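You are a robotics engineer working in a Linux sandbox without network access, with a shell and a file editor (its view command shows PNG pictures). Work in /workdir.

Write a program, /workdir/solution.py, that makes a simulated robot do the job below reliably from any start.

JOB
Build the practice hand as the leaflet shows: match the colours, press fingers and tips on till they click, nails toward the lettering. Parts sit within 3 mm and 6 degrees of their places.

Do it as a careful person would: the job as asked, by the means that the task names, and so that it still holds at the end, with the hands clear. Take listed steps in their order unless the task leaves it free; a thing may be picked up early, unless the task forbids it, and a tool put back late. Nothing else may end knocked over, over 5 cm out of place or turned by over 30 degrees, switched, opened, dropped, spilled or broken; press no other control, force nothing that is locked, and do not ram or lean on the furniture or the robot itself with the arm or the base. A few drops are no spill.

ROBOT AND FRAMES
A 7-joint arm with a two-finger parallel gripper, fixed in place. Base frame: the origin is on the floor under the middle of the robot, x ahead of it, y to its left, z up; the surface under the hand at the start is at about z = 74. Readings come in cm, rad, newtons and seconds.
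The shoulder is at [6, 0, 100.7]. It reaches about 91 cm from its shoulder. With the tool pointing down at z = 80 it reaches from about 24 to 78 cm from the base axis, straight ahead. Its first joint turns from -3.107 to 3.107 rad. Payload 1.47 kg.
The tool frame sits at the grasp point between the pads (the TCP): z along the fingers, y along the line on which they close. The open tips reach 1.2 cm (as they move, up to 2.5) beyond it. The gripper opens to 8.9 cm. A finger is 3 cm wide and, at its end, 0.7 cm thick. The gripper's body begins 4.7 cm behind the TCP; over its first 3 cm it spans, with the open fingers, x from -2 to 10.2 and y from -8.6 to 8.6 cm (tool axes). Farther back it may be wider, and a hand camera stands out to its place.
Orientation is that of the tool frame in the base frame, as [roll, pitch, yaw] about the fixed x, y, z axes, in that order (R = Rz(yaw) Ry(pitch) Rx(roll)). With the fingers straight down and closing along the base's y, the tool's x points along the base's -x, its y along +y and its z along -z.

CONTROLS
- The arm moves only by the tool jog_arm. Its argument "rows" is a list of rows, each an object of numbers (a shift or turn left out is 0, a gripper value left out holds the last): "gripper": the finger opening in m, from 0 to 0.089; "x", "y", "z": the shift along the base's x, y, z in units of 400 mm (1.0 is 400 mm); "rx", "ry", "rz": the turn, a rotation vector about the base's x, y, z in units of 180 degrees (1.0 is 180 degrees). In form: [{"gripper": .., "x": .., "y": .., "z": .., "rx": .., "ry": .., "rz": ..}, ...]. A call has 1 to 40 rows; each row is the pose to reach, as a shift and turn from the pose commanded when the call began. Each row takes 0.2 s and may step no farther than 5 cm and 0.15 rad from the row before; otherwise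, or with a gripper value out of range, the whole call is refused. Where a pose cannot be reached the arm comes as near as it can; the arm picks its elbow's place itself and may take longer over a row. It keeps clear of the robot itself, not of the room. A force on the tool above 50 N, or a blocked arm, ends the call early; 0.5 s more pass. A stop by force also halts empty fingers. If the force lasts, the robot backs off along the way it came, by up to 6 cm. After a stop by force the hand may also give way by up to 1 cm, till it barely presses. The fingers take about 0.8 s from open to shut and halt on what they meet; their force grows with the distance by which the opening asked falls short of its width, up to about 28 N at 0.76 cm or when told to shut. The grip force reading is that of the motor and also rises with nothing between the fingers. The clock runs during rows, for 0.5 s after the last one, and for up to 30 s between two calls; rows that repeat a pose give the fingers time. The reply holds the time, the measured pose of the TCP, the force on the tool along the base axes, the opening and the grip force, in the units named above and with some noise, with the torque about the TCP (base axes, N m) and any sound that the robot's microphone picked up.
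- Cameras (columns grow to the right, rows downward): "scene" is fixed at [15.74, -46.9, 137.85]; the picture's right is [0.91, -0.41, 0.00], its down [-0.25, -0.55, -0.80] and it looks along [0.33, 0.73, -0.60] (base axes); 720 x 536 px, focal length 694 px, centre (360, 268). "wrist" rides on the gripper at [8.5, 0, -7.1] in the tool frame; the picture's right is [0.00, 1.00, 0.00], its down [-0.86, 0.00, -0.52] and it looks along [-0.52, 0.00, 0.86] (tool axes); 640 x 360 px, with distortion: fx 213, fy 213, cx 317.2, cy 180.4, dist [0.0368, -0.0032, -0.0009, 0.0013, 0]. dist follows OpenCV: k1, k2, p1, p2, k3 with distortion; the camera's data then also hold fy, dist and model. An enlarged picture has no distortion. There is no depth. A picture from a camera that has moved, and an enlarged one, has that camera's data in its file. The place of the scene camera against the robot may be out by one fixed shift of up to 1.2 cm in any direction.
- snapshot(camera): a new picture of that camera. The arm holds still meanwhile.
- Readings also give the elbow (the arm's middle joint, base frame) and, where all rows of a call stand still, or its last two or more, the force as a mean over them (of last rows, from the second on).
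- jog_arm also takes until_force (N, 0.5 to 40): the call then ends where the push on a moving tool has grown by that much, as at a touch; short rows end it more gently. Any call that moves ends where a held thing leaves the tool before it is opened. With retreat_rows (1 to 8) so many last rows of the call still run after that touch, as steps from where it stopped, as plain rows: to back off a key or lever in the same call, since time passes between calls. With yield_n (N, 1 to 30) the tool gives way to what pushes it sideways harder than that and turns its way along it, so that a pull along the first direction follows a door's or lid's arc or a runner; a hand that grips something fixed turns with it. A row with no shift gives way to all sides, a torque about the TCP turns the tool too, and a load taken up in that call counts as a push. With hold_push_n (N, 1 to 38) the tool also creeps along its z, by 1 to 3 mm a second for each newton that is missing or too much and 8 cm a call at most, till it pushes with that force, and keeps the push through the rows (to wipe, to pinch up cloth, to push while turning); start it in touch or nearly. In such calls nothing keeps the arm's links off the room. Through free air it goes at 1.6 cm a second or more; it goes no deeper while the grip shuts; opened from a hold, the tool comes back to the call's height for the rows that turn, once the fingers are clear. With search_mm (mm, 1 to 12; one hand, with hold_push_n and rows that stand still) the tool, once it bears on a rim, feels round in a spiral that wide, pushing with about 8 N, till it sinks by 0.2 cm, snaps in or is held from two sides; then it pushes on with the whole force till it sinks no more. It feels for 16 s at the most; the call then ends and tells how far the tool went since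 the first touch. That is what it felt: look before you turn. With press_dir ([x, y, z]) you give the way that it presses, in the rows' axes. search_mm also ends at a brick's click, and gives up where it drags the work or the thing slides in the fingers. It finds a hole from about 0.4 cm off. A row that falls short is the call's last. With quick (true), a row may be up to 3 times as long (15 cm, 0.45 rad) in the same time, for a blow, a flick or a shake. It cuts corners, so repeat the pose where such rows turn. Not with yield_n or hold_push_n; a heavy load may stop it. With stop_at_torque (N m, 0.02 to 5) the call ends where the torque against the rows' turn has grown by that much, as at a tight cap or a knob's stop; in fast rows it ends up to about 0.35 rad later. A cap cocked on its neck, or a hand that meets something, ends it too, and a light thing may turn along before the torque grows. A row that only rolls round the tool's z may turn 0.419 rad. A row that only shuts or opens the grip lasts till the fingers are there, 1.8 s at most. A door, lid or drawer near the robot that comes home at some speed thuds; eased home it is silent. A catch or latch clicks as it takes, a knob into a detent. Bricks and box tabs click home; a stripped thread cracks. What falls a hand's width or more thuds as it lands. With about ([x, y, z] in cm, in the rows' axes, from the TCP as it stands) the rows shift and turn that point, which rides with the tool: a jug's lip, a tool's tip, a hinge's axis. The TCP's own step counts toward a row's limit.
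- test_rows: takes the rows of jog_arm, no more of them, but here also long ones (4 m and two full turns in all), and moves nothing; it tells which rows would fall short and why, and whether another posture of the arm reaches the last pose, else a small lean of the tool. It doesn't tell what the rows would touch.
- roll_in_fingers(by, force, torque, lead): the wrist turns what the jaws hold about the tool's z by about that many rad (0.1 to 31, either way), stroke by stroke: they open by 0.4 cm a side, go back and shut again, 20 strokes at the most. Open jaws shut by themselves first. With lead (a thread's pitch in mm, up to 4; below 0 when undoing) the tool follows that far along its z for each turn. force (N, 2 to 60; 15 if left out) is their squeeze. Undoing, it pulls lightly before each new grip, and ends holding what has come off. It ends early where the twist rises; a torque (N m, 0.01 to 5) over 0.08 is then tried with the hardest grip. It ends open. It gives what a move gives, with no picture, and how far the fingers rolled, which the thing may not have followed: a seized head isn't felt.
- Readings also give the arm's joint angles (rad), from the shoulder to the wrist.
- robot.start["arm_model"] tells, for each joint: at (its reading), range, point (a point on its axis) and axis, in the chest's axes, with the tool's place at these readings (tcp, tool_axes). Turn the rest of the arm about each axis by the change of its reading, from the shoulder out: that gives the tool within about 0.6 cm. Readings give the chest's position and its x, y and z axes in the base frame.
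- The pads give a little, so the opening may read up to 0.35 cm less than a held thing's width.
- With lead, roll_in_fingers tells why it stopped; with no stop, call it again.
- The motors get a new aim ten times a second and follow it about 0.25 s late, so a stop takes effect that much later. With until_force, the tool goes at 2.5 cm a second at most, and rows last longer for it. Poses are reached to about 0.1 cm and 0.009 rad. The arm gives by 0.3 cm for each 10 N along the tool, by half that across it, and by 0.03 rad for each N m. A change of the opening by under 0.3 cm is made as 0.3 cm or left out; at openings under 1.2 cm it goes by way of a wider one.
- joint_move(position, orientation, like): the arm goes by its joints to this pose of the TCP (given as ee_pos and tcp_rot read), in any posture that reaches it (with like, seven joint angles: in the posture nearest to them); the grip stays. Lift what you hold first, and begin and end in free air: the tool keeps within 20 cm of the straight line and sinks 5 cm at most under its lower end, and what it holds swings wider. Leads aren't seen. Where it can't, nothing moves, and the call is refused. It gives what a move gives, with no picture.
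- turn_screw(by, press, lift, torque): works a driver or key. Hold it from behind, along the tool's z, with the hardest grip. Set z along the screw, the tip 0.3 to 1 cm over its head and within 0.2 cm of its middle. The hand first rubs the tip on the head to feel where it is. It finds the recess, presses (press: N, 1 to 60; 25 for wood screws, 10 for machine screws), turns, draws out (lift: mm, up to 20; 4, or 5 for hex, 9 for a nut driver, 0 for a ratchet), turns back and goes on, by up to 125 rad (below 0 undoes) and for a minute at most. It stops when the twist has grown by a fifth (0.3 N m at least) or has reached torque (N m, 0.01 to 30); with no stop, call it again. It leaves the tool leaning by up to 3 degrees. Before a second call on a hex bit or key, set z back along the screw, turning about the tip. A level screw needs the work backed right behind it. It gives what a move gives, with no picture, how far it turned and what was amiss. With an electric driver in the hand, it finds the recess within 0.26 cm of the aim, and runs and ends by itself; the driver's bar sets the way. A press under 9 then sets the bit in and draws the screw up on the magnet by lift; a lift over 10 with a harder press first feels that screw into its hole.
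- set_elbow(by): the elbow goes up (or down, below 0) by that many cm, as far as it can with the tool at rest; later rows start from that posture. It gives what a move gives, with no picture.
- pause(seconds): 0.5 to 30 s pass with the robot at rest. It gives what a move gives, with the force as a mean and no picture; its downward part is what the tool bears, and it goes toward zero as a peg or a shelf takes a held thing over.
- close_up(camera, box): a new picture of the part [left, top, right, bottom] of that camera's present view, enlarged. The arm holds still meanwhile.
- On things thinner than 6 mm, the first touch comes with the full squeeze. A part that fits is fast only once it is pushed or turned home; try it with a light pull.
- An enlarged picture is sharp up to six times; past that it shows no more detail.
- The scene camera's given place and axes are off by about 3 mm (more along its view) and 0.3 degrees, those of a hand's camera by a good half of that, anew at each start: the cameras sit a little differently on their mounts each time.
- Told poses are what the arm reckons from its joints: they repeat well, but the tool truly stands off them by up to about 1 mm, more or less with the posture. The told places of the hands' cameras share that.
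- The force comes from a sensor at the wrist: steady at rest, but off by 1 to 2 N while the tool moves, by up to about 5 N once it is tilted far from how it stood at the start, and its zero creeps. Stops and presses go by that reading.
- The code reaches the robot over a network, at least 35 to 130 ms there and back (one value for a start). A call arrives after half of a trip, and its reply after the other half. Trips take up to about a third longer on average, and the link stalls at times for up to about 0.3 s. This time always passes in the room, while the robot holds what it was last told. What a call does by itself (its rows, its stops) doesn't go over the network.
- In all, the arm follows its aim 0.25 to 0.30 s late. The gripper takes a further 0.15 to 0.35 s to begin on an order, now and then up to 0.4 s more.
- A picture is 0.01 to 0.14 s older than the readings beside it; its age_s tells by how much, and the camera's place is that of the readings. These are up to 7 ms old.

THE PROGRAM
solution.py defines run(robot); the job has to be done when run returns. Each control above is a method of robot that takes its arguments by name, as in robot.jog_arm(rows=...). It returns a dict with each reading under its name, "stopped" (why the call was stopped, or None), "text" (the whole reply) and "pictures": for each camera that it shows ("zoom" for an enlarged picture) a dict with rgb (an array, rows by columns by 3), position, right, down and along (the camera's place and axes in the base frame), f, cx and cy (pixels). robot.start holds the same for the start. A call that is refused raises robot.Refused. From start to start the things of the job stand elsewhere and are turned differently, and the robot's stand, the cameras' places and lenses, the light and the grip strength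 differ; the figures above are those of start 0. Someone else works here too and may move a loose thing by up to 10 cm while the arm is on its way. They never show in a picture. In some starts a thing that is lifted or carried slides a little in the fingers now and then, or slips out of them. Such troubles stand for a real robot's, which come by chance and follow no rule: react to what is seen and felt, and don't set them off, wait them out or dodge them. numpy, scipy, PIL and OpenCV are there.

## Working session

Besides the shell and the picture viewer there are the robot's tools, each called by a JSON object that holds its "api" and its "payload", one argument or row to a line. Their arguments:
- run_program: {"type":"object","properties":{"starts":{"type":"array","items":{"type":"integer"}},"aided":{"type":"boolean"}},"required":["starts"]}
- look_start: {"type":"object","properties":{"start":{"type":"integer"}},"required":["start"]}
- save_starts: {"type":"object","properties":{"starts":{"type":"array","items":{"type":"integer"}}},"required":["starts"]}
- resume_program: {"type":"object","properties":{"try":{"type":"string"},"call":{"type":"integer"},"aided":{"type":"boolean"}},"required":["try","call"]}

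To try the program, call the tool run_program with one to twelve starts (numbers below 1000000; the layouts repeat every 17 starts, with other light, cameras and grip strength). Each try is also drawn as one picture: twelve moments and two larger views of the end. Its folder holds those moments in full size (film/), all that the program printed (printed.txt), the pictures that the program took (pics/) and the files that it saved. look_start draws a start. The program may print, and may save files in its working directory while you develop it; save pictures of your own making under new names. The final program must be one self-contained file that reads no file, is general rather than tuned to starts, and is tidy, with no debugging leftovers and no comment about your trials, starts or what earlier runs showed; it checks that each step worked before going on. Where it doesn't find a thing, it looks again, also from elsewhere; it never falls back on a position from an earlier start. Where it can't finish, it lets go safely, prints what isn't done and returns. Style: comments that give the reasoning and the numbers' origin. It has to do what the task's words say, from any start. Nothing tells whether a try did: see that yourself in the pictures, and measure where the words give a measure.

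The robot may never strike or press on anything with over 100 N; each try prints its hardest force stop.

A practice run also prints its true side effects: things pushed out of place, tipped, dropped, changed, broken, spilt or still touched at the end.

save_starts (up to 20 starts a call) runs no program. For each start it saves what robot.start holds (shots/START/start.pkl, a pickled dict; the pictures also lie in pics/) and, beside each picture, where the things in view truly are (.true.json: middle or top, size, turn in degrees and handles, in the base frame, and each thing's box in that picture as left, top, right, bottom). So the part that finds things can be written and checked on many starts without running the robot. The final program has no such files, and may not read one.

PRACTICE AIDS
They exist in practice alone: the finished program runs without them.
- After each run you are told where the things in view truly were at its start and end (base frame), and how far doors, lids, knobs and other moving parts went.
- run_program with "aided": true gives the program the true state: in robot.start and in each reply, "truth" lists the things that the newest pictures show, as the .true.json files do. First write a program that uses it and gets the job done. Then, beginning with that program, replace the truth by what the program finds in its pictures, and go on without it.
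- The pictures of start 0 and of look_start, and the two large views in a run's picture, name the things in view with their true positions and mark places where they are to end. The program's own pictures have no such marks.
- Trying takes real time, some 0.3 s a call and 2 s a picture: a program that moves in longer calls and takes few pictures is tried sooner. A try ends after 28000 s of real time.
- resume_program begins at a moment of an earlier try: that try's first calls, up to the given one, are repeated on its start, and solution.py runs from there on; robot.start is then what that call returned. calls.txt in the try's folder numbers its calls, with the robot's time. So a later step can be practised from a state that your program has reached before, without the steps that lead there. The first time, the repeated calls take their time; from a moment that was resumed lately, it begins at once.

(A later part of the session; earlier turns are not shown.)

```bash
cd /workdir; cat src/d_find.py src/e_arm.py src/f_robot.py
```

```text
# ---------------------------------------------------------------- recognising the parts

class Part:
    """A part of the kit and what is known about it."""

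    def __init__(self, kind, colour, solid):
        self.kind, self.colour, self.solid = kind, colour, solid
        self.name = f"{colour} {kind}" if colour else kind
        self.pose = None          # where it was last seen; None while it is not known
        self.last = None          # the place at which it was lost from sight or from the jaws
        self.built = False        # on its post or peg
        self.home = False         # felt to be all the way down, and heard to click if it should
        self.right = False        # seen on its seat after that
        self.misses = []          # tool poses at which taking it or setting it down has failed
        self.doubts = 0           # how often it has seemed to slide in the jaws
        self.jams = 0             # how often it has failed to go on
        # Points just within each piece: they must show the piece's colour from any side.
        self.probes = {}
        for own, corners in zip(solid.colours, solid.corners):
            if own:
                extremes = corners[np.unique(np.argmax(block(*[(-1, 0, 1)] * 3) @ corners.T, axis=1))]
                self.probes.setdefault(own, []).extend(0.85 * extremes + 0.15 * corners.mean(0))

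    def centre(self, pose=None):
        return carry(self.pose if pose is None else pose, self.solid.middle)

    def forget(self):
        self.pose, self.last = None, self.centre()


def make_parts():
    """The parts in the order of the leaflet."""
    def both(colours):
        return ([Part("finger", c, finger_solid(c)) for c in colours]
                + [Part("tip", c, tip_solid(c)) for c in colours])
    return ([Part("base", None, base_solid()), Part("ring", None, ring_solid()),
             Part("palm", None, palm_solid())] + both(COLOURS[:1]) + both(COLOURS[1:]))


def resting(part, guess, height_known=0.5, pitch_known=0.15):
    """A prior for a part at rest about as guessed: upright on the flat, or lying, perhaps
    with one end on a pin or on a board's edge."""
    level = part.kind != "ring" and angle(guess[:3, 2], Z) < 30
    up, height = inverse(guess)[:3, :3] @ Z, part.centre(guess)[2]

    def prior(pose):
        lean = pose[:2, 2] / 0.003 if level else (pose[2, :3] - up) / [0.5, 0.5, pitch_known]
        return np.append(lean, (part.centre(pose)[2] - height) / height_known)
    return prior


def likeness(part, poses, view):
    """A quick test of many poses: how well the probes show their colours."""
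    poses, score = np.array(poses), 0.0
    any_own = np.max([view.share(colour) for colour in part.probes], axis=0)
    for colour, probes in part.probes.items():
        pixels = view.project(np.einsum("nij,pj->npi", poses[:, :3, :3], probes) + poses[:, None, :3, 3])
        # A piece may hide another, so any colour of the part earns half.
        shown = (view.read(view.share(colour), pixels) + view.read(any_own, pixels)) / 2
        share = 1.0 if colour == "skin" else 0.6 / max(len(part.probes) - 1, 1)
        score = score + share * np.mean(shown * view.shows(pixels), axis=1)
    return score / (1.6 if "skin" in part.probes else 0.6)


def patches(view, colour, z, least, most):
    """A colour's patches as points on the level z, those of a fitting area (cm2) only."""
    for pixels in view.blobs(colour, 6):
        points = view.on_level(pixels, z)
        middle = points.mean(0)
        ray = unit(middle - view.eye)
        area = len(pixels) * (ray @ view.pose[:3, 2]) / view.scale(middle) ** 2
        if least <= area <= most and ray[2] < -0.3:
            yield points


def anchored(poses, anchor, view, pixel):
    """The poses, moved level so that their anchor point shows at a pixel."""
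    poses = np.array(poses)
    anchors = poses[:, :3] @ np.append(anchor, 1)
    poses[:, :3, 3] += view.on_level(pixel, anchors[:, 2:]) - anchors
    return poses


def guesses(part, view, floor):
    """Groups of poses for a part on the level floor, a group for each mark of it in a view."""
    headings = range(0, 360, 15)
    if part.kind == "finger":
        anchor = (FINGER_LENGTH[part.colour] + PEG_HEIGHT / 2) * Z
        for points in patches(view, part.colour, floor + 1, 0.08, 1.6):
            pixel = view.project(points).mean(0)
            yield anchored([upright(floor * Z, 0)], anchor, view, pixel)
            yield anchored([lying((floor + 0.95) * Z, h) for h in headings], anchor, view, pixel)
    elif part.kind == "tip":
        for points in patches(view, part.colour, floor + 1, 0.08, 4.5):
            pixel = view.project(points).mean(0)
            for lies, rolls in ((False, [0]), (True, [75, 105, 135]), (True, [-75, -105, -135]),
                                (True, [0, 40, -40, 180])):
                poses = [lying((floor + 0.9) * Z, h, roll) if lies else upright(floor * Z, h)
                         for h in headings for roll in rolls]
                # The whole nail may show, or just its free end.
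                yield [p for z in (2.2, 2.5, 2.8, 3.1) for p in anchored(poses, [0, -0.8, z], view, pixel)]
    elif part.kind == "palm":
        for colour, (x, z) in PALM_PEGS.items():
            anchor = [x, 0, z + PEG_HEIGHT / 2]
            for points in patches(view, colour, floor + 5, 0.08, 1.6):
                pixel = view.project(points).mean(0)
                yield anchored([upright(floor * Z, h) for h in range(0, 360, 5)], anchor, view, pixel)
                yield anchored([lying((floor + 1.4) * Z, h, roll) for h in range(0, 360, 5)
                                for roll in (0, 180)], anchor, view, pixel)
    elif part.kind == "ring":
        for points in patches(view, "gold", floor + 1, 6, 35):
            for more in (0, 45, 90, 135):
                yield [upright([*points.mean(0)[:2], floor], long_axis(points) + more)]
    else:
        for points in patches(view, "black", floor + 1, 70, 220):
            yield [upright([*points.mean(0)[:2], floor], long_axis(points))]


def long_axis(points):
    return heading(np.linalg.eigh(np.cov(points[:, :2].T))[1][:, 1])


def hidden(point, view, others, slack):
    """Whether a point is out of a view, or lies more than slack behind something else."""
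    depth = first_met([*others, *view.hand], view.eye, unit(point - view.eye)[None])[0][0]
    return depth < np.linalg.norm(point - view.eye) - slack or not view.shows(view.project(point), 5)


def overlaps(part, pose, others):
    """Whether a part at a pose would lie within other things."""
    probes = carry(pose, next(iter(part.probes.values())))
    return any(solid.contains(at, probes).mean() > 0.3 for solid, at in others)


def in_sight(part, view, others):
    """Whether a view shows enough of a part to tell if it is still there."""
    probes = carry(part.pose, np.vstack(list(part.probes.values())))
    probes = probes[::len(probes) // 20 + 1]
    return (view.scale(part.centre()) > 9 and view.shows(view.project(probes), 8).all()
            and np.mean([hidden(probe, view, others, 0.5) for probe in probes]) < 0.3)


def search(part, views, floor, others=()):
    """Poses at which the views show a part, as (quality, pose), the best first."""
    tries = []
    for view in views:
        for poses in guesses(part, view, floor):
            scores = likeness(part, poses, view)
            pose = poses[scores.argmax()]
            if (scores.max() > 0.55 and not overlaps(part, pose, others)
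                    and not hidden(part.centre(pose), view, others, part.solid.radius)):
                tries.append((scores.max(), pose, view))
    tries.sort(key=lambda t: -t[0])
    fits, begun = [], []
    for _, pose, view in tries:
        if len(begun) < 10 and not any(alike(part, pose, other, 0.4, 12) for other in begun):
            begun.append(pose)
            prior = resting(part, pose)
            pose, quality = fit(part.solid, pose, [view], prior, others, (0.6, 0.5, 0.35, 0.2))
            if quality > 0.3 and not overlaps(part, pose, others):
                fits.append((quality, pose, prior))
    fits.sort(key=lambda t: -t[0])
    found, begun = [], []
    for _, pose, prior in fits:
        if len(begun) < 4 and not any(alike(part, pose, other, 0.3, 10) for other in begun):
            begun.append(pose)
            found.append(fit(part.solid, pose, views, prior, others)[::-1])
    return sorted(found, key=lambda t: -t[0])


def alike(part, a, b, cm, degrees):
    """Whether two poses of a part are the same within limits, as far as its shape tells."""
    across = angle(a[:3, 0], b[:3, 0])
    across = dict(finger=0, ring=min(across, 180 - across)).get(part.kind, across)
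    return (np.linalg.norm(part.centre(a) - part.centre(b)) < cm
            and max(angle(a[:3, 2], b[:3, 2]), across) < degrees)


# ---------------------------------------------------------------- recognising the rest

def roughness(pose, points, views, colour=None):
    """The fine contrast at some points of a thing, relative to its brightness there; nan where
    no view shows them all (in the colour, if one is given)."""
    seen = []
    for view in views:
        pixels = view.project(carry(pose, points))[None]
        scale = view.scale(carry(pose, points[0]))
        if scale > 8 and view.shows(pixels, 2).all() and (
                colour is None or view.read(view.share(colour), pixels).mean() > 0.85):
            grey = view.rgb[..., 1]
            fine, coarse = (view.read(cv2.blur(grey, (int(1 + cm * scale),) * 2), pixels)
                            for cm in (0.1, 1.0))
            seen.append(np.std(fine - coarse) / (coarse.mean() + 20))
    return np.mean(seen) if seen else np.nan


def lettering(base, views):
    """How much more print the base shows on its -y side than on the other; 0 if not seen."""
    strip = block(np.arange(-2.7, 2.7, 0.1), np.arange(-4.8, -3.2, 0.1), (BASE_SIZE[2],))
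    near_side, far_side = (roughness(base @ turn(Z, yaw), strip, views) for yaw in (0, 180))
    return np.nan_to_num(near_side - far_side)


def flat(guess, height_known):
    """A prior for a thing that stands flat at about the guess's height."""
    return lambda pose: np.append(pose[:2, 2] / 0.002, (pose[2, 3] - guess[2, 3]) / height_known)


def find_boards(views, level):
    """The poses of the two boards, up to half a turn; None for one that is not seen."""
    fits = []
    for view in views:
        for points in patches(view, "board", level + BOARD_THICK, 120, 600):
            middle, _, yaw = cv2.minAreaRect(points[:, :2].astype(np.float32))
            for which, more in itertools.product((0, 1), (0, 90)):
                guess = upright([*middle, level], yaw + more)
                pose, quality = fit(board_solid(BOARDS[which][0]), guess, [view], flat(guess, 0.05),
                                    reaches=(2, 1.5, 1, 0.6, 0.4))
                fits.append((quality, which, pose))
    found = [None, None]
    for quality, which, pose in sorted(fits, key=lambda t: -t[0]):
        other = found[1 - which]
        if quality > 0.45 and found[which] is None and (other is None or apart(other, pose) > 15):
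            found[which] = pose
    return found


def face_pins(board, pose, views):
    """The board's pose or the half-turned one, whichever has its pins where some show."""
    _, places, _, height = board
    spot = block(np.linspace(-0.6, 0.6, 9), np.linspace(-0.6, 0.6, 9), (BOARD_THICK + height / 2,))

    def evidence(pose):      # a plain board is rough by about 0.01, one with a pin by 0.08
        return np.nansum([min(roughness(pose @ shift(x, y, 0), spot, views, "board"), 0.07) - 0.04
                          for x, y in places])
    return max(pose, pose @ turn(Z, 180), key=evidence)


def find_leaflet(views, base):
    """The leaflet's pose, from its white face with wood before it and beside it; or None."""
    solid = leaflet_solid()
    inside = [(x, 0.45 * up, 0.89 * up) for x in np.linspace(-19.5, 19.5, 9) for up in (1.5, 3)]
    before = [(x, -1.5, 0) for x in np.linspace(-19.5, 19.5, 9)]
    beside = [(x, 0.45 * up, 0.89 * up) for x in (-23, 23) for up in (1, 3, 5)]
    places = base[:3, 3] + block(np.arange(-46, 47, 1.5), np.arange(-46, 47, 1.5), (0,))
    best = (0.0, None)
    for yaw in range(0, 360, 4):
        axes = turn(Z, yaw)[:3, :3]
        away = (places - base[:3, 3]) @ axes
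        ahead = places[(away[:, 1] > 7) & (away[:, 1] < 35) & (np.abs(away[:, 0]) < 25)]
        score = 1.0
        for colour, probes in (("white", inside), ("wood", before), ("wood", beside)):
            pixels = [view.project(ahead[:, None] + probes @ axes.T) for view in views]
            seen = sum(view.shows(p) for view, p in zip(views, pixels))
            shown = sum(view.read(view.share(colour), p) * view.shows(p) for view, p in zip(views, pixels))
            score = score * np.mean((shown + 0.1) / (seen + 0.2), axis=1)
        best = max(best, (score.max(), upright(ahead[score.argmax()], yaw)), key=lambda t: t[0])
    if best[0] > 0.4:
        return fit(solid, best[1], views, flat(best[1], 0.05), reaches=(1.5, 1, 0.6))[0]


# ---------------------------------------------------------------- the arm's kinematics

class Chain:
    """The arm's joints, from robot.start["arm_model"]."""
    MAST = 1.7        # rad of the first joint: beyond it the elbow meets the mast on the stand

    def __init__(self, start):
        model = start["arm_model"]
        chest = frame(np.array(start["chest axes"]).T, start["chest position"])
        self.zero = np.array(model["at"])
        self.low, self.high = np.array(model["range"]).T
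        self.points = carry(chest, model["point"])
        self.axes = unit(np.array(model["axis"]) @ chest[:3, :3].T)
        self.tool = chest @ frame(Rotation.from_matrix(np.array(model["tool_axes"]).T).as_matrix(),
                                  model["tcp"])
        self.shoulder = self.points[0]

    def forward(self, joints):
        """The tool's pose, and a point on each joint's axis and that axis."""
        axes, origin = np.eye(3), np.zeros(3)
        points, directions = np.empty((7, 3)), np.empty((7, 3))
        for i, change in enumerate(joints - self.zero):
            points[i], directions[i] = axes @ self.points[i] + origin, axes @ self.axes[i]
            axes = axes @ cv2.Rodrigues(change * self.axes[i])[0]
            origin = points[i] - axes @ self.points[i]
        return frame(axes, origin) @ self.tool, points, directions

    def easy(self, joints, slack=0.0):
        """Whether the elbow is up and bent, the wrist bent the usual way and all joints are off
        their stops.  Between such postures the arm moves without flips."""
        return (joints[0] < self.MAST + slack and abs(joints[2]) < 1.0 and joints[3] > 0.7 - slack
                and abs(joints[4]) < 2.6 and joints[5] > 0.25 - slack and abs(joints[6]) < 2.85 + slack)

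    @staticmethod
    def strain(joints):
        """A cost for postures near the mast (with the elbow up, as the arm will have it), a
        stretched elbow, a straight wrist or the wrist's stops."""
        return (1.5 * max(0, joints[0] + 0.7 * joints[2] - 1.65) + 0.5 * max(0, 1.0 - joints[3])
                + 0.3 * max(0, abs(joints[4]) - 1.2) + 0.5 * max(0, 0.6 - joints[5])
                + 0.02 * abs(joints[6]) + 0.4 * max(0, abs(joints[6]) - 2.2))

    def solve(self, pose, joints, margin=0.06):
        """Joint angles for a pose, from a first guess on, or None.  The spare freedom goes to
        keeping the elbow up (the third joint near zero) and off the mast."""
        joints = np.array(joints, float)
        for attempt in range(40):
            tool, points, axes = self.forward(joints)
            # 30 cm weigh as much as a radian.
            error = np.append((pose[:3, 3] - tool[:3, 3]) / 30,
                              cv2.Rodrigues(pose[:3, :3] @ tool[:3, :3].T)[0])
            if attempt > 3 + 6 * (joints[0] > self.MAST - 0.2) and np.abs(error).max() < 1e-3:
                return joints
            slope = np.hstack([np.cross(axes, tool[:3, 3] - points) / 30, axes]).T
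            back = slope.T @ np.linalg.inv(slope @ slope.T + 1e-3 * np.eye(6))
            wish = np.zeros(7)
            wish[[0, 2]] = -np.array([3 * max(0, joints[0] - self.MAST + 0.2), 0.4 * joints[2]]) * (attempt < 12)
            step = back @ (error - slope @ wish) + wish
            joints += step * min(1, 0.5 / (np.abs(step).max() + 1e-9))
            joints[[4, 6]] = np.radians(wrap(np.degrees(joints[[4, 6]])))
            joints[:6] = np.clip(joints, self.low + margin, self.high - margin)[:6]
        return None


# ---------------------------------------------------------------- the robot

DOWN = np.diag([-1.0, 1, -1, 1])


def tool_pose(tcp, yaw, tilt=0.0):
    """Fingers down, the camera on the side away from the heading yaw; a tilt swings the
    fingers toward the camera's side, which lifts the camera."""
    return shift(tcp) @ turn(Z, yaw) @ turn(Y, tilt) @ DOWN


def camera_pose(picture):
    axes = np.array([picture["right"], picture["down"], picture["along"]]).T
    return frame(Rotation.from_matrix(axes).as_matrix(), picture["position"])


class Arm:
    """The controls, with poses as matrices."""

    def __init__(self, robot):
        self.robot, self.chain, self.clicks = robot, Chain(robot.start), 0
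        self.note(robot.start)
        self.lens = robot.start["pictures"]["wrist"]
        self.mount, self.gains = inverse(self.tool) @ camera_pose(self.lens), np.ones(3)
        self.calibrated = False

    def note(self, reply, aim=None, underway=False):
        """Takes in a reply.  Rows count from the commanded pose, the aim, and the tool scatters
        about that by 0.5 mm; so the aim is kept as long as the tool bears it out."""
        self.reply, self.time = reply, reply["time_s"]
        self.tool = frame(Rotation.from_euler("xyz", reply["tcp_rot"]).as_matrix(), reply["ee_pos"])
        self.joints, self.opening = np.array(reply["joint angles"]), reply["opening"]
        self.clicks += any(sound in str(reply.get("heard")) for sound in ("snap", "click"))
        kept = aim is not None and not reply["stopped"] and (
            underway or apart(aim, self.tool) < 0.14 and twist(aim, self.tool) < 0.8)
        self.aim, self.still = aim if kept else self.tool, False

    def settle(self):
        """The reply to a move comes while the tool still swings by up to 1 mm: waits for it to
        stand.  The next rows then count from where it really is."""
        if not self.still:
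            self.note(self.robot.pause(seconds=0.5))
            self.still = True

    def jog(self, *stops, opening=None, step=4.8, **options):
        """Straight moves from stop to stop, in rows of so many cm at most."""
        poses = []
        for start, end in zip((self.aim, *stops), stops):
            move = np.append(end[:3, 3] - start[:3, 3], rotvec(end @ inverse(start)))
            count = int(max(np.linalg.norm(move[:3]) / step, np.linalg.norm(move[3:]) / 0.145)) + 1
            poses += [nudge(start, move * (i + 1) / count, start[:3, 3]) for i in range(count)]
        grip = {} if opening is None else dict(gripper=float(np.clip(opening / 100, 0, 0.089)))
        while poses:
            moves = [np.append((pose[:3, 3] - self.aim[:3, 3]) / 40, rotvec(pose @ inverse(self.aim)) / np.pi)
                     for pose in poses[:40]]
            # A rotation vector flips at half a turn: end the call before that.
            moves = list(itertools.takewhile(lambda move: np.linalg.norm(move[3:]) < 0.95, moves))
            rows = [dict(zip(("x", "y", "z", "rx", "ry", "rz"), move.tolist()), **grip) for move in moves]
            aim, poses = poses[len(rows) - 1], poses[len(rows):]
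            self.note(self.robot.jog_arm(rows=rows, **options), aim, bool(poses))
            if self.reply["stopped"]:
                return

    def grip(self, opening):
        self.jog(self.aim, opening=opening)
        if self.reply["stopped"]:       # a stop also halts the fingers
            self.jog(self.aim, opening=opening)

    def push(self, newtons, rows=5):
        """Pushes straight down with a force, for so many rows.  Under load the arm strays outward
        and the palm tips on its post: the tool has to give way sideways, or a part jams."""
        self.note(self.robot.jog_arm(rows=[dict(z=0.0)] * rows, hold_push_n=newtons, yield_n=2,
                                     press_dir=[0, 0, -1]))

    def camera(self, tool=None):
        return (self.tool if tool is None else tool) @ self.mount

    def view(self, point, radius):
        """An enlarged picture from the hand's camera that shows a ball about a point."""
        self.settle()
        local = carry(inverse(self.camera()), point)
        flat = local[:2] / max(local[2], 1.0)
        lens = self.lens
        middle = [lens["cx"], lens["cy"]] + lens["f"] * flat * (1 + lens["dist"][0] * (flat @ flat))
        size = np.array(lens["rgb"].shape[1::-1])
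        wanted = lens["f"] * radius / max(local[2], 1.0) * np.sqrt(1 + flat @ flat)
        half = size * np.clip(wanted / size[1], 1 / 12, 1 / 2)     # sharp up to six times
        middle = np.clip(middle, half, size - half)
        reply = self.robot.close_up(camera="wrist", box=np.append(middle - half, middle + half).tolist())
        # The camera's place comes from the tool's pose, not from the picture's data: the two
        # differ by about 1 mm, and it is the tool that has to be aimed.
        hand = [(jaws_solid(self.opening), self.tool), (knuckles_solid(self.opening), self.tool)]
        return View(reply["pictures"]["zoom"], self.camera(), self.gains, hand)

    def calibrate(self):
        """Finds how the hand's camera sits on its mount, from the jaws that it sees."""
        self.grip(4.0)
        view = self.view(carry(self.tool, [0, 0, 1.8]), 1.9)
        jaws, view.hand = view.hand[0], []
        # The mount is told to 0.2 degrees, but only to 2 or 3 mm.
        seen, quality = fit(*jaws, [view], near(self.tool, 0.3, 0.05),
                            reaches=(0.5, 0.4, 0.3, 0.2, 0.1, 0.05, 0.04))
        TRACE("jaws", quality, (inverse(self.tool) @ seen)[:3, 3])
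        if quality > 0.6:
            self.mount, self.calibrated = inverse(seen) @ view.pose, True
        self.grip(8.9)

    def lift_elbow(self):
        """The arm lets its elbow drift sideways, and then its wrist may flip: sets it up again."""
        best = self.chain.solve(self.tool, self.joints)
        if best is not None:
            sag = self.chain.forward(best)[1][3, 2] - self.chain.forward(self.joints)[1][3, 2]
            if sag > 0.6:
                self.note(self.robot.set_elbow(by=float(sag) + 2), self.aim)
                TRACE("elbow", sag, self.joints - best)

    def swing(self, pose, joints):
        """Goes to a pose by the joints, which also sets the posture."""
        self.note(self.robot.joint_move(
            position=pose[:3, 3].tolist(), like=joints.tolist(),
            orientation=Rotation.from_matrix(pose[:3, :3]).as_euler("xyz").tolist()))
```

```bash
cd /workdir; cat src/g_room.py
```

```text
# ---------------------------------------------------------------- room to move

def surface(pieces, spacing):
    """Points all over convex pieces, about so far apart."""
    points = []
    for corners in pieces:
        for triangle in corners[ConvexHull(corners).simplices]:
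            n = int(np.linalg.norm(triangle - np.roll(triangle, 1, 0), axis=1).max() / spacing) + 1
            i, j = np.triu_indices(n + 1)
            points.append(np.column_stack([i, j - i, n - j]) @ triangle / n)
    points = np.vstack(points)
    first = np.unique(np.round(points / (0.8 * spacing)), axis=0, return_index=True)[1]
    return np.vstack([points[first], *pieces]).astype(np.float32)


@functools.lru_cache(maxsize=None)
def hand_points(millimetres):
    opening = millimetres / 10
    return np.vstack([surface(jaws_solid(opening).corners, 0.3), surface(hand_pieces(opening), 0.8)])


def hand_at(tool, opening):
    return carry(tool, hand_points(round(10 * opening)))


class Clutter:
    """Height maps of the floor (table and boards) and of what stands on it.  What clears them
    at some pose can also come straight down to that pose."""
    CELL = 0.125
    MARGINS = (0.125, 0.25, 0.5, 1.0, 2.0)

    def __init__(self, things, boards, level):
        corners = np.vstack([carry(pose, solid.points) for solid, pose in things + boards] or [Z])
        self.corner = corners.min(0)[:2] - 10
        self.count = 8 * (1 + (corners.max(0)[:2] + 10 - self.corner).astype(int))
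        self.floor = self.widen(self.draw(boards, level), 2)
        self.tops, top, done = [], self.draw(things, 0), 0
        for cells in (round(margin / self.CELL) for margin in self.MARGINS):
            top, done = self.widen(top, cells - done), cells
            self.tops.append(top)
        # For the arm's links: cells of 1 cm, widened by 7 cm in all.
        self.coarse = self.widen(np.maximum(top[::8, ::8], self.floor[::8, ::8]), 5)

    def draw(self, things, ground):
        heights = np.full(self.count, ground, np.float32)
        for solid, pose in things:
            for corners, planes in zip(solid.corners, solid.planes):
                corners, planes = carry(pose, corners), planes @ inverse(pose)
                cells = (corners[:, :2] - self.corner) / self.CELL - 0.5
                low = cells.min(0).astype(int)
                mask = np.zeros(cells.max(0).astype(int) + 2 - low, np.uint8)
                hull = cv2.convexHull(np.round(16 * (cells - low)[:, ::-1]).astype(np.int32))
                i, j = (np.argwhere(cv2.fillConvexPoly(mask, hull, 1, shift=4)) + low).T
                places = np.column_stack([self.corner + self.CELL * (np.column_stack([i, j]) + 0.5),
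                                          np.zeros(len(i)), np.ones(len(i))])
                roofs = planes[planes[:, 2] > 0.3]
                top = np.min(-places @ roofs.T / roofs[:, 2], axis=1, initial=corners[:, 2].max())
                heights[i, j] = np.maximum(heights[i, j], top)
        return heights

    @staticmethod
    def widen(heights, cells):
        for i in range(cells):      # squares and crosses in turn make nearly a disc
            heights = cv2.dilate(heights, cv2.getStructuringElement(
                cv2.MORPH_RECT if i % 2 == 0 else cv2.MORPH_CROSS, (3, 3)))
        return heights

    def cells(self, points):
        return tuple(np.clip((points[:, :2] - self.corner) / self.CELL, 0, self.count - 1).astype(int).T)

    def gap(self, points):
        """The least height of the points over the floor."""
        return np.min(points[:, 2] - self.floor[self.cells(points)])

    def room(self, points):
        """The widest of the margins that all the points keep from the things."""
        cells, kept = self.cells(points), 0.0
        for margin, top in zip(self.MARGINS, self.tops):
            if np.any(points[:, 2] < top[cells] + margin):
                break
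            kept = margin
        return kept

    def lack(self, points, margin):
        """How far the points have to rise to keep a margin from the things and 1.5 cm from the floor."""
        cells = self.cells(points)
        tops = self.tops[self.MARGINS.index(margin)][cells]
        return np.max(np.maximum(tops + margin, self.floor[cells] + 1.5) - points[:, 2])

    def spares(self, chain, joints):
        """Whether the wrist and the forearm, 6.5 cm in radius at most, keep clear."""
        tool, points, _ = chain.forward(joints)
        line = np.vstack([carry(tool, [[0, 0, -22], [0, 0, -25]]), np.linspace(points[4], points[3], 9)])
        i, j = self.cells(line)
        return np.all(line[:, 2] > self.coarse[i // 8, j // 8] + 7.5)


LEVEL = 0.12      # a slope: the longest finger has 0.14 with one end on a board's edge


class World:
    """What is known to stand on the table."""

    def __init__(self):
        self.level = 74.0
        self.parts = make_parts()
        self.base, self.ring, self.palm = self.parts[:3]
        self.base.built = self.base.home = self.base.right = True
        self.boards, self.fixtures = [], []

    def things(self, *without):
        return self.fixtures + [(part.solid, part.pose) for part in self.parts
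                                if part.pose is not None and part not in without]

    def clutter(self, *without):
        return Clutter(self.things(*without), self.boards, self.level)

    def loose(self, near, within, *without):
        """The loose parts within so many cm of a point, the nearest first."""
        away = {part: np.linalg.norm((part.centre() - near)[:2]) for part in self.parts
                if part.pose is not None and not part.built and part not in without}
        return sorted((part for part in away if away[part] < within), key=away.get)

    def table(self):
        """Points that span the part of the table on which things may be set down: the boards lie
        side by side along its front, with 40 cm of it to either side and 7 cm before them."""
        first, second = (pose[:3, 3] for _, pose in self.boards)
        around = carry(turn(Z, heading(first - second)), block((-20, 20), (-3, 3), (0,)))
        return np.vstack([carry(pose, solid.points) + more for solid, pose in self.boards for more in around])[:, :2]

    def floor(self, points):
        """The height of what a part would lie on at each point: table, board or base."""
        heights = np.full(np.shape(points)[:-1], self.level)
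        for solid, pose in self.boards:
            on = np.all(np.abs(carry(inverse(pose), points)[..., :2]) < solid.points.max(0)[:2], axis=-1)
            heights = np.where(on, self.level + BOARD_THICK, heights)
        if self.base.pose is not None:
            out = np.linalg.norm(carry(inverse(self.base.pose), points)[..., :2] / BASE_SIZE[:2], axis=-1)
            dome = np.interp(out, (0.4, 1), (BASE_CROWN, BASE_SIZE[2]))
            heights = np.where(out < 1, self.level + dome, heights)
        return heights

    def gap(self, part, pose):
        """How far a part at a pose is over the floor.  One that stands or lies level rests on
        what is under its middle; one that leans, on whatever it meets first."""
        points = carry(pose, part.solid.points)
        leans = LEVEL < abs(pose[2, 2]) < np.sqrt(1 - LEVEL ** 2)
        return np.min(points[:, 2] - self.floor(points if leans else part.centre(pose)))

    def settle(self, part, pose, eye):
        """A loose part's pose, slid along the line of sight till it rests on the floor."""
        sight = part.centre(pose) - eye
        poses = [shift(rise * sight / sight[2]) @ pose for rise in sorted(np.arange(-2, 2, 0.1), key=abs)]
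        return min(poses, key=lambda pose: max(0.15, abs(self.gap(part, pose))))

    def on_floor(self, part, pose, cm=np.inf):
        """A prior for a loose part within so many cm of a pose.  Pictures from above tell its
        height and its pitch far worse than the floor does, unless it lies on other things."""
        centre, level = part.centre(pose), part.kind in ("finger", "tip") and abs(pose[2, 2]) < LEVEL
        if level:       # its taper lets the far end down by 1 to 3 degrees
            pitch = unit(np.cross(Z, pose[:3, 2])) * (pose[2, 2] + 0.03)
            pose = nudge(pose, np.append([0, 0, 0], pitch), centre)
        gap = self.gap(part, pose)
        known = 0.25 if abs(gap) > 0.4 else 0.04 if pose[2, 2] > 0.99 else 0.08
        rests = resting(part, shift(-gap * (gap < 0.4) * Z) @ pose, known, 0.04 if level else 0.15)
        return lambda new: np.append(rests(new), (part.centre(new) - centre)[:2] / cm)

    def on_seat(self, part, cm, yaw=1.0):
        """A prior for a part that is built in, within so many cm and degrees of yaw of where it
        was last seen.  Its height is that of its seat."""
        guess = part.pose.copy()
        guess[2, 3] = self.level if part is self.base else self.seat(part)[2, 3]
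        lean = dict(base=0.05, ring=0.2, palm=0.3).get(part.kind, 0.6)
        return near(guess, [cm, cm, 0.03], [lean, lean, yaw])

    def host(self, part):
        """What a part goes onto."""
        if part.kind == "tip":
            return next(p for p in self.parts if p.kind == "finger" and p.colour == part.colour)
        return self.palm if part.kind == "finger" else self.base

    def move(self, part, pose):
        """Notes a part's new pose; what is built onto it goes along."""
        for other in self.parts[1:]:
            if other.built and part.built and self.host(other) is part:
                self.move(other, pose @ inverse(part.pose) @ other.pose)
        part.pose = pose

    def loosen(self, part):
        """Notes that a part is off its seat, and with it what was built onto it."""
        part.built = part.home = part.right = False
        part.forget()
        for other in self.parts[1:]:
            if other.built and self.host(other) is part:
                self.loosen(other)

    def askew(self, part):
        """By how many degrees a tip's nail is turned from the lettering."""
        return heading((inverse(self.base.pose) @ part.pose)[:3, 0]) * (part.kind == "tip")

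    def depth(self, part):
        """How far the post or the peg stands up from a part's seat."""
        ring = POST[2] - BASE_CROWN
        return dict(ring=ring, palm=ring - RING_SIZE[2]).get(part.kind, PEG_HEIGHT)

    def peg_top(self, part):
        return carry(self.seat(part), self.depth(part) * Z)

    def seat(self, part):
        """The pose that a part is to have, on its host as that stands now."""
        if part.kind in ("ring", "palm"):
            return self.base.pose @ shift(0, 0, BASE_CROWN + RING_SIZE[2] * (part.kind == "palm"))
        palm = self.palm.pose if self.palm.built else self.seat(self.palm)
        x, z = PALM_PEGS[part.colour]
        seat = palm @ shift(x, 0, z)
        if part.kind == "tip":
            finger = self.host(part)
            top = (finger.pose if finger.built else seat) @ shift(0, 0, FINGER_LENGTH[part.colour])
            seat = frame(seat[:3, :3], top[:3, 3])
        return seat
```

```bash
cd /workdir; cat src/h_plan.py
```

```text
# ---------------------------------------------------------------- planning

# use: "fit" goes on to the seat; "stand" sets a lying part upright; "shift" moves it as it is.
Grasp = namedtuple("Grasp", "merit use tool held width opening joints", defaults=(None, None))


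def pinches(pose, line, across, leans, depths, bite=0.26):
    """Ways to pinch a part along a line in it (two ends), the jaws closing along across:
    (tool, lean, length of the line between the pads).  The pads' lower corner goes so deep
    under the line's middle; the hand leans to either side, its camera up or down.  The line
    counts where the tips reach past it by bite: the rubber ends 1.1 mm short of them, and
    another 1.5 mm are for errors."""
    line = carry(pose, np.linspace(*line, 21))
    length = np.linalg.norm(line[-1] - line[0])
    up = pose[:3, 2] if abs(pose[2, 2]) > 0.7 else np.cross(pose[:3, 2], across)
    up = unit(up) * np.sign(up[2])
    grip = frame(np.column_stack([np.cross(across, up), across, up]), line[10])
    places = np.arange(-length / 2 - 0.5, length / 2 + 2.6, 0.25)
    for side, lean, x, depth in itertools.product((0, 180), leans, places, depths):
        tips = grip @ turn(Z, side) @ shift(x, 0, -depth) @ turn(Y, lean) @ shift(-1.58, 0, 0) @ DOWN
        local = carry(inverse(tips), line)
        covered = length * np.mean((np.abs(local[:, 0]) < 1.3) & (local[:, 2] < -bite))
        if covered > 0.4:
            for camera in (0, 180):
                yield tips @ turn(Z, camera), lean, covered


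def drop(held, opening):
    """How far a part falls from a hand that stands it up and goes down till it touches."""
    return max(0.0, -hand_at(inverse(held), opening)[:, 2].min())


def grasps(part, pose, aside=0.0):
    """All ways to take a part at a pose, whatever is around it, the best first.
    aside: how far along the part's x the pads are to lie when it is fitted."""
    found, lies = [], abs(pose[2, 2]) < 0.7

    def add(merit, use, tips, width, pose=pose):
        tool = tips @ shift(0, 0, -jaw_tip(width))
        found.append(Grasp(merit, use, tool, inverse(tool) @ pose, width))

    def add_lying(line, across, width, leans, depths, fall):
        for tips, lean, covered in pinches(pose, line, across, leans, depths):
            add(min(covered, 1.5) - 0.02 * lean - 4, "shift", tips, width)
            if angle(tips[:3, 2], -pose[:3, 2]) < 71:
                falls = drop(found[-1].held, width)
                if falls < fall:
                    # A tip that falls by 7 mm has three times the energy that it needs to topple.
                    add(min(covered, 1.1) - 1.4 * falls ** 2, "stand", tips, width)

    if part.kind in ("finger", "tip"):
        if part.kind == "finger":
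            width, top = sum(FINGER_RADII[part.colour]) + 0.06, FINGER_LENGTH[part.colour] - 0.1
        else:       # a tip narrows from 1.7 cm up; its nail stands out to one side
            width, top = 2 * TIP_RADIUS[part.colour] + NAIL_RISE, 1.7
        if lies:
            line, across = (0.1 * Z, top * Z), unit(np.cross(Z, pose[:3, 2]))
            add_lying(line, across, width, (0, 12, 25, 30, 36, 45), (0.9, 0.75, 0.6), 0.9)
            # Beside a pin or a board's edge the jaws get down no farther than to its axis.  The
            # rubber still holds a round part 20 degrees above its widest, enough to move it.
            for depth in np.arange(0.45, -0.2, -0.1):
                for tips, lean, covered in pinches(pose, line, across, (0, 10), (depth,), -0.18):
                    add(min(covered, 1.5) - 0.02 * lean + 3 * depth - 6, "shift", tips, width)
            # Alongside something taller it is taken by its ends: by the nail, if that is in the way.
            level = frame(np.column_stack([across, pose[:3, 2], np.cross(across, pose[:3, 2])]), pose[:3, 3])
            for tips, lean, covered in pinches(level, (-0.3 * X, 0.3 * X), pose[:3, 2], (0, 15, 30, 45), (0.6, 0.8)):
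                x, y, z = carry(inverse(tips) @ pose, part.solid.points).T
                ends = y[(np.abs(x) < 1.6) & (z < 0)]
                add(covered - 0.02 * lean - 0.3 * abs(x.mean()) - 5.5 - (part.kind == "tip"), "shift",
                    tips @ shift(0, (ends.min() + ends.max()) / 2, 0), np.ptp(ends))
            return sorted(found, key=lambda g: -g.merit)
        # In the hand the jaws must close from front to back, or the neighbours are in the way.
        # A lean lengthens the arm's reach by 4 mm a degree, and gets the body off a tall neighbour.
        low = max(0.3, top - 3.4)
        middle = -NAIL_RISE / 2 * (part.kind == "tip")
        for yaw in range(0, 360, 15):
            turned = pose @ turn(Z, yaw)
            if part.kind == "finger" or yaw == 0:
                for camera, lean in itertools.product((0, 180), (0, 8, -8, 16, -16, 28, -28)):
                    tips = turned @ tool_pose((aside, middle, low + 0.02 * abs(lean)), camera, lean)
                    add(-0.1 * abs(lean), "fit", tips, width, turned)
            for lean in (0, 25):
                add(-3 - 0.02 * lean, "shift", turned @ tool_pose((0, 0, low + 0.03 * lean), 0, -lean), width)
    elif part.kind == "ring":
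        for yaw in range(0, 180, 15):
            across = (pose @ turn(Z, yaw))[:3, 0]
            width = np.ptp(part.solid.points @ turn(Z, yaw)[:3, 0])
            # Across a diagonal the ring may turn in the jaws, and in a deep grip their tips would
            # meet the base: such grips only move it.
            for merit, use, depths in ((0, "fit", (0.5,)), (-3 - (yaw % 90 > 0), "shift", (0.55, 0.7))):
                for tips, lean, covered in pinches(pose, (0.35 * Z, 1.1 * Z), across,
                                                   (0, 15, 30, 40, 50, 58), depths):
                    off = abs(carry(inverse(tips), carry(pose, 0.7 * Z))[0])
                    if off < 1.0 and (use == "shift" or yaw % 90 == 0):
                        add(merit + covered - 0.02 * lean - 0.3 * off + 0.14 * (5.8 - width), use, tips, width)
    else:
        pegs, pegs_width = (9.1 * Z, 9.9 * Z), 2 * (PALM_PEGS["purple"][0] + PEG_RADIUS)
        if lies:
            # It is stood up by the outer pegs.  The pads go down beside its shoulders, 2.7 mm off
            # them: as it is lifted it swings down till those bear on the pads.
            up = pose[:3, 1] * np.sign(pose[2, 1])
            edge = frame(np.column_stack([pose[:3, 2], np.cross(up, pose[:3, 2]), up]), carry(pose, 9.27 * Z))
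            for camera, lean in itertools.product((0, 180), (0, 8, -8)):
                tips = (edge @ shift(0.015 * abs(lean), 0, 0) @ turn(Y, lean)
                        @ shift(1.58, 0, -1.0 + 0.05 * max(lean, 0)) @ DOWN @ turn(Z, camera))
                add(-0.06 * abs(lean) - (camera == 0), "stand", tips, pegs_width)
            add_lying((0.1 * Z, 1.4 * Z), pose[:3, 0], 2 * PALM_PROFILE[0][1], (25, 35, 45), (0.6, 0.9), 0)
        else:
            for yaw, lean in itertools.product((0, 180), (0, 10, 20, 30, 40, -10, -20, -30, -40)):
                tips = pose @ tool_pose((0, 0, 7.0), yaw, lean) @ shift(0, 0, 2.0)
                add(-0.03 * abs(lean), "fit", tips, 3.2)
                add(-0.03 * abs(lean) - 3, "shift", tips, 3.2)
            for tips, lean, covered in pinches(pose, pegs, pose[:3, 0], (0, 15, 25, 35, 45), (0.35, 0.5)):
                add(covered - 0.02 * lean - 4.5, "shift", tips, pegs_width)
    return sorted(found, key=lambda g: -g.merit)


class Planner:
    """Finds postures, paths, grasps and free places."""

    def __init__(self, arm, world):
        self.arm, self.chain, self.world = arm, arm.chain, world

    def bearing(self, point):
        return heading(point - self.chain.shoulder)

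    def distance(self, point):
        return np.linalg.norm((point - self.chain.shoulder)[:2])

    def posture(self, tool, clutter, guess=None, slack=0.0):
        """Easy joint angles for a pose, with the arm clear of the table and of its own stand;
        or None."""
        ahead = np.radians(self.bearing(tool[:3, 3]))
        if np.linalg.norm(carry(tool, -24.7 * Z) - self.chain.shoulder) > 73:      # the links' length
            return None
        guesses = [[ahead, 0.5, 0, 1.5, roll, 1.1, 0] for roll in (0, 1.5, -1.5)]
        for start in guesses if guess is None else [guess]:
            joints = self.chain.solve(tool, start)
            if (joints is not None and self.chain.easy(joints, slack) and clutter.spares(self.chain, joints)
                    and self.distance(self.chain.forward(joints)[1][4]) > 18):
                return joints

    def present(self):
        """The arm's posture as it would be with the elbow up."""
        joints = self.chain.solve(self.arm.aim, self.arm.joints)
        return self.arm.joints if joints is None else joints

    def load(self, tool, opening, cargo):
        """The points of the hand and of what it holds, given as (solid, pose in the tool)."""
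        points = hand_at(tool, opening)
        return np.vstack([points, carry(tool @ cargo[1], cargo[0].points)]) if cargo else points

    def above(self, tool, opening, cargo, clutter, least):
        """The lowest pose over one, by least or more, from which the hand is free to travel."""
        lack = clutter.lack(self.load(tool, opening, cargo), 1.0)
        return shift((least + max(0, np.ceil(lack - least))) * Z) @ tool

    def reach(self, tool, opening, cargo, clutter, slack=0.0):
        """The posture for a pose that the arm can also come down to; or None."""
        joints = self.posture(tool, clutter, slack=slack)
        if joints is not None and self.posture(self.above(tool, opening, cargo, clutter, 5),
                                               clutter, joints, slack) is not None:
            return joints

    def leg(self, start, end, clutter, cargo, opening):
        """The tool's poses, a row apart, while the joints turn evenly from one (pose, joint
        angles) to another; or None if that way is not clear."""
        change = end[1] - start[1]
        shares = np.linspace(0, 1, 4 + int(np.abs(change[:6]).max() / 0.04 + abs(change[6]) / 0.2))
        errors = [pose[:3, 3] - self.chain.forward(joints)[0][:3, 3] for pose, joints in (start, end)]

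        def at(share):
            error = (1 - share) * errors[0] + share * errors[1]
            return shift(error) @ self.chain.forward(start[1] + share * change)[0]

        tools = [at(share) for share in shares]
        for share, tool in zip(shares[1:-1], tools[1:-1]):
            # The margin grows with the distance from the ends.
            spare = min(2.0, 0.4 * apart(tool, start[0]), 0.4 * apart(tool, end[0]))
            points = self.load(shift(-spare * Z) @ tool, opening, cargo)
            if (clutter.room(points) < 0.5 or clutter.gap(points) < 0.8
                    or not clutter.spares(self.chain, start[1] + share * change)):
                return None
        # On the way down the tool goes at half speed: there the table would back a knock.
        rows = np.cumsum([0] + [max(apart(a, b) / 4.0, twist(a, b) / 7, (a[2, 3] - b[2, 3]) / 2.0)
                                for a, b in zip(tools, tools[1:])])
        marks = np.linspace(0, rows[-1], int(rows[-1]) + 2)[1:-1]
        # The arm lags and would cut the corner at the end: it gets a row to catch up.
        return [at(share) for share in np.interp(marks, rows, shares)] + [end[0]] * 2

    def route(self, goal, joints, clutter, cargo, opening):
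        """The poses of a clear way to a goal, as low as it may be: up, across and down."""
        ends = ((self.arm.aim, self.present()), (goal, joints))
        for height in min(self.arm.tool[2, 3], goal[2, 3]) + np.array([0, 4, 8, 12, 17, 23, 30, 38]):
            stops = [ends[0]]
            for tool, angles in ends:
                rise = height - tool[2, 3]
                inward = unit((self.chain.shoulder - tool[:3, 3]) * [1, 1, 0])
                for back in (0, 0.3 * rise, 0.7 * rise) * bool(rise > 1):
                    raised = shift(rise * Z + back * inward) @ tool
                    there = self.chain.solve(raised, angles)
                    if there is not None and abs(there[6] - angles[6]) < 1 and self.chain.easy(there, 0.2):
                        stops.append((raised, there))
                        break
            stops.append(ends[1])
            poses = []
            for start, end in zip(stops, stops[1:]):
                leg = self.leg(start, end, clutter, cargo, opening)
                if leg is None:
                    break
                poses += leg
            else:
                return poses[:-1]

    def skim(self, goal, joints, clutter, cargo, opening):
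        """The poses of a way for a held part, or None.  It goes straight and follows the height
        of what is under it: a round part that falls far may roll off the table."""
        start, first = self.arm.aim, self.present()
        change = joints - first
        shares = np.linspace(0, 1, 4 + int(2 * apart(start, goal) + np.abs(change).max() / 0.06))

        def poses(shares, places):
            return [frame(self.chain.forward(first + share * change)[0][:3, :3], place)
                    for share, place in zip(shares, places)]

        def rows(tools):        # at 15 cm a second; downward at 10
            return np.cumsum([0] + [max(apart(a, b) / 3, twist(a, b) / 7, (a[2, 3] - b[2, 3]) / 2)
                                    for a, b in zip(tools, tools[1:])])

        ways = []
        for along in (shares, 3 * shares - 2, 3 * shares):      # it turns on the way, first or last
            places = start[:3, 3] + np.outer(np.clip(along, 0, 1), (goal - start)[:3, 3])
            needs = [tool[2, 3] + clutter.lack(self.load(tool, opening, cargo), 2.0)
                     for tool in poses(shares, places)]
            needs = np.array([max(needs[0], start[2, 3]), *needs[1:-1], max(needs[-1], goal[2, 3])])
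            marks = rows(poses(shares, places * [1, 1, 0]))
            places[:, 2] = np.max(needs - 3.5 * np.abs(marks[:, None] - marks), axis=1)
            track = np.column_stack([[0, *shares, 1], [start[:3, 3], *places, goal[:3, 3]]])
            marks = rows(poses(track[:, 0], track[:, 1:]))
            track = np.column_stack([np.interp(np.linspace(0, marks[-1], int(marks[-1]) + 2)[1:-1], marks, column)
                                     for column in track.T])
            ways.append(poses(track[:, 0], track[:, 1:]) + [goal])
        for way in sorted(ways, key=lambda way: sum(tool[2, 3] - self.world.level for tool in way)):
            angles = first
            for tool in way:
                angles, before = self.posture(tool, clutter, angles, 0.2), angles
                if angles is None or np.abs(angles - before).max() > 0.5:
                    break
            else:
                return way

    def viewpoint(self, target, yaw, slant, distance, off, clutter, cargo=None, screens=()):
        """A free pose and posture with the camera at a distance from a target, as near as may be
        to a yaw and to a slant of its line of sight (toward the camera's side).  That line runs
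        at least off degrees from the fingers' direction, and past the screens."""
        wishes = itertools.product(range(-180, 180, 15), (0, 12, 24, 36, 48, -12, -24, -36, -48), (0, 5, 11))
        best = (np.inf, None)
        for cost, turned, slanted, more in sorted(
                (abs(turned) / 40 + abs(slanted - slant) / 25 + more / 6, turned, slanted, more)
                for turned, slanted, more in wishes):
            if cost >= best[0] - 0.2:
                break
            # The picture begins at -9 degrees; beyond 24 a held thing may be in the way.
            tool = tool_pose((0, 0, 0), yaw + turned, np.clip(0, off - slanted, 24 - slanted))
            sight = (turn(Z, yaw + turned) @ turn(Y, -slanted))[:3, 2]
            eye = target + (distance + more) * sight
            tool = shift(eye - self.arm.camera(tool)[:3, 3]) @ tool
            points = self.load(tool, self.arm.opening, cargo)
            if (clutter.room(points) >= 2 and clutter.gap(points) > 2
                    and first_met(screens, eye, -sight[None])[0][0] > distance + more - 1.2):
                joints = self.posture(tool, clutter)
                if joints is not None and cost + 2 * self.chain.strain(joints) < best[0]:
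                    best = cost + 2 * self.chain.strain(joints), (tool, joints)
        return best[1]

    def at_seat(self, tool, opening, cargo, clutter, slack=0.0):
        """The posture for a pose at a seat; or None.  There the jaws graze the neighbours, so
        only the hand behind them has to have room."""
        behind = hand_at(np.eye(4), opening)[:, 2] < -2
        if clutter.room(hand_at(tool, opening)[behind]) >= 0.25:
            return self.reach(tool, opening, cargo, clutter, slack)

    def seats(self, part, grasp, clutter, slack=0.0):
        """The tool poses and postures that put a held part in its seat, the handiest first."""
        tools = [self.world.seat(part) @ turn(Z, yaw) @ inverse(grasp.held)
                 for yaw in ((0, 180) if part.kind == "ring" else (0,))]
        found = [(tool, self.at_seat(tool, grasp.width + 1, (part.solid, grasp.held), clutter, slack))
                 for tool in tools]
        return sorted((seat for seat in found if seat[1] is not None), key=lambda t: self.chain.strain(t[1]))

    def aside(self, part):
        """The pads are nearly as wide as the gap between two neighbours: keep off a tall one."""
        if part.kind not in ("finger", "tip"):
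            return 0.0
        seat = self.world.seat(part)
        tall = [carry(inverse(seat), p.pose[:3, 3])[0] for p in self.world.parts[3:] if p.built
                and p.colour != part.colour and carry(p.pose, p.solid.points)[:, 2].max() > seat[2, 3] + 0.3]
        tall += [2.0] * (part.colour == "red")          # the palm stands beside the thumb
        return -0.25 * sum({np.sign(x) for x in tall if abs(x) < 2.6})

    def grasp(self, part, pose=None, uses=("fit", "stand", "shift"), like=None, within=180, clutter=None):
        """The best grasp that has room, is in reach and leads on; or None.  Of good ones it takes
        one that is turned little from the pose like, and by within degrees at most."""
        misses, pose = (part.misses, part.pose) if pose is None else ([], pose)
        clutter = clutter or self.world.clutter(part)
        own = Clutter([(part.solid, pose)], [], 0)
        fair, postures, onward = [], {}, {}
        for grasp in grasps(part, pose, self.aside(part)):
            if fair and grasp.merit < max(g.merit for g in fair):
                break
            turned = 0 if like is None else twist(like, grasp.tool)
            shut = hand_at(grasp.tool, grasp.width)
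            if grasp.use not in uses or turned > within or clutter.gap(shut) < 0.06:
                continue
            room, opening = 0, None
            for gap in (0.6, 0.4, 0.28):
                wide = min(grasp.width + 2 * gap + 0.4 * (part.kind == "palm"), 8.8)
                points = hand_at(grasp.tool, wide)
                free = min(clutter.room(points), clutter.room(shut), own.room(points), gap - 0.1)
                if free > room and clutter.gap(points) > 0.06:
                    room, opening = free, wide
            if not room:
                continue
            # Grasps that differ only by a shift share their postures.
            here, there = (tuple(np.round(pose[:3, :2], 2).ravel()) for pose in (grasp.tool, grasp.held))
            if grasp.use == "fit" and there not in onward:
                onward[there] = [joints for _, joints in self.seats(part, grasp, clutter)][:1]
            if grasp.use == "fit" and not onward[there]:
                continue
            if here not in postures:
                postures[here] = self.reach(grasp.tool, opening, None, clutter)
            joints = postures[here]
            if joints is not None:
                missed = sum(twist(miss, grasp.tool) < 4 and apart(miss, grasp.tool) < 0.45 for miss in misses)
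                cost = (1.5 * (0.5 - room) + 1.5 * missed + 0.003 * turned + self.chain.strain(joints)
                        + self.chain.strain(onward[there][0] if grasp.use == "fit" else joints))
                fair.append(grasp._replace(merit=grasp.merit - cost, opening=opening, joints=joints))
        return max(fair, key=lambda g: g.merit, default=None)

    def blocker(self, part, *waiting):
        """A loose part that can be taken and has to go before another can; or None."""
        around = self.world.loose(part.centre(), 14, part, *waiting)
        for count, other in enumerate(around, 1):
            if self.grasp(part, clutter=self.world.clutter(part, *around[:count])):
                return other if self.grasp(other, uses=("stand", "shift")) else self.blocker(other, part, *waiting)

    def regrip(self, part):
        """A grasp of a part that is on its seat, like the one that put it there; or None."""
        clutter, found = self.world.clutter(part), []
        for grasp in grasps(part, part.pose, self.aside(part)):
            if grasp.use == "fit" and twist(grasp.tool @ grasp.held, part.pose) < 1:
                joints = self.at_seat(grasp.tool, grasp.width + 1, None, clutter)
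                if joints is not None:
                    found.append(grasp._replace(merit=grasp.merit - twist(grasp.tool, self.arm.tool) / 200,
                                                opening=grasp.width + 1, joints=joints))
        return max(found, key=lambda grasp: grasp.merit, default=None)

    def spots(self, part, clutter, radius, near):
        """Flat, free places on the table, the most suitable first."""
        corners = self.world.table()
        hull = ConvexHull(corners).equations
        found = []
        for place in block(*(np.arange(a, b, 1.5) for a, b in zip(corners.min(0), corners.max(0))), (0,)):
            inside = -np.max(hull[:, :2] @ place[:2] + hull[:, 2])
            away = self.distance(place)
            if inside > radius and 34 < away < 78:
                place[2] = self.world.floor(place)
                foot, wide = (place + oval(0, r, count=12) for r in (radius, radius + 1.0))
                level = np.all(self.world.floor(wide) == place[2])
                room = min(clutter.room(place + 2.1 * Z + oval(0, r, count=16)) for r in (0, radius, radius + 1))
                if level and room >= 1 and clutter.room(np.vstack([place, foot, wide]) + 0.3 * Z) >= 0.25:
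                    # A part within 10 cm of another may be in the way when that one is taken.
                    crowd = sum(10 - np.linalg.norm((other.centre() - place)[:2])
                                for other in self.world.loose(place, 10, part))
                    awkward = 0.1 * max(0, away - 54) + 0.05 * max(0, self.bearing(place) - 65)
                    found.append((0.05 * np.linalg.norm(place - near) + awkward + 0.2 * crowd
                                  - 0.5 * room - 0.2 * min(inside, 8), place))
        return [place for _, place in sorted(found, key=lambda t: t[0])]

    def landing(self, part, grasp):
        """Where to set a held part down: the tool's pose and posture there, or None."""
        clutter = self.world.clutter(part)
        if grasp.use == "stand" or abs((grasp.tool @ grasp.held)[2, 2]) > 0.7:
            attitude = np.eye(4)
        else:       # it stays lying, but level
            was = grasp.tool @ grasp.held
            attitude = turn(unit(np.cross(was[:3, 2], Z)), angle(was[:3, 2], Z) - 90) @ frame(was[:3, :3])
        shape = carry(attitude, part.solid.points)
        lowest = shape[shape[:, 2] < shape[:, 2].min() + 0.5]
        middle = np.append((lowest.min(0) + lowest.max(0))[:2] / 2, shape[:, 2].min())
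        radius = np.linalg.norm((lowest - middle)[:, :2], axis=1).max() + 0.7
        attitude = shift(-middle) @ attitude
        falls = drop(grasp.held, grasp.width) if grasp.use == "stand" else 0.0
        tried, possible = [(miss @ grasp.held)[:3, 3] for miss in part.misses], []
        for place in self.spots(part, clutter, radius, self.arm.tool[:3, 3]):
            if any(np.linalg.norm(place - other) < 2.5 for other in tried) or len(possible) > 60:
                continue
            tried.append(place)
            ways = []
            for yaw in range(0, 360, 15):
                pose = upright(place, yaw) @ attitude
                tool = shift(falls * Z) @ pose @ inverse(grasp.held)
                points = self.load(tool, min(grasp.width + 1.2, 8.8), (part.solid, grasp.held))
                if clutter.room(points) >= 1 and clutter.gap(points) > -0.3:
                    joints = self.reach(tool, grasp.width, (part.solid, grasp.held), clutter)
                    if joints is not None:
                        way = np.abs(joints - self.present()) @ [2, 2, 1, 2, 1, 1, 0.5]
                        ways.append((way + 5 * self.chain.strain(joints), pose, tool, joints))
            for _, pose, tool, joints in sorted(ways, key=lambda t: t[0])[:5]:
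                # The part may turn a little as it is let go, and must still be good to take.
                if all(self.grasp(part, upright(place, more) @ shift(-place) @ pose, ("fit", "stand"),
                                  clutter=clutter) for more in (-10, 10)):
                    return tool, joints
                possible.append((tool, joints))
        return possible[0] if possible else None
```

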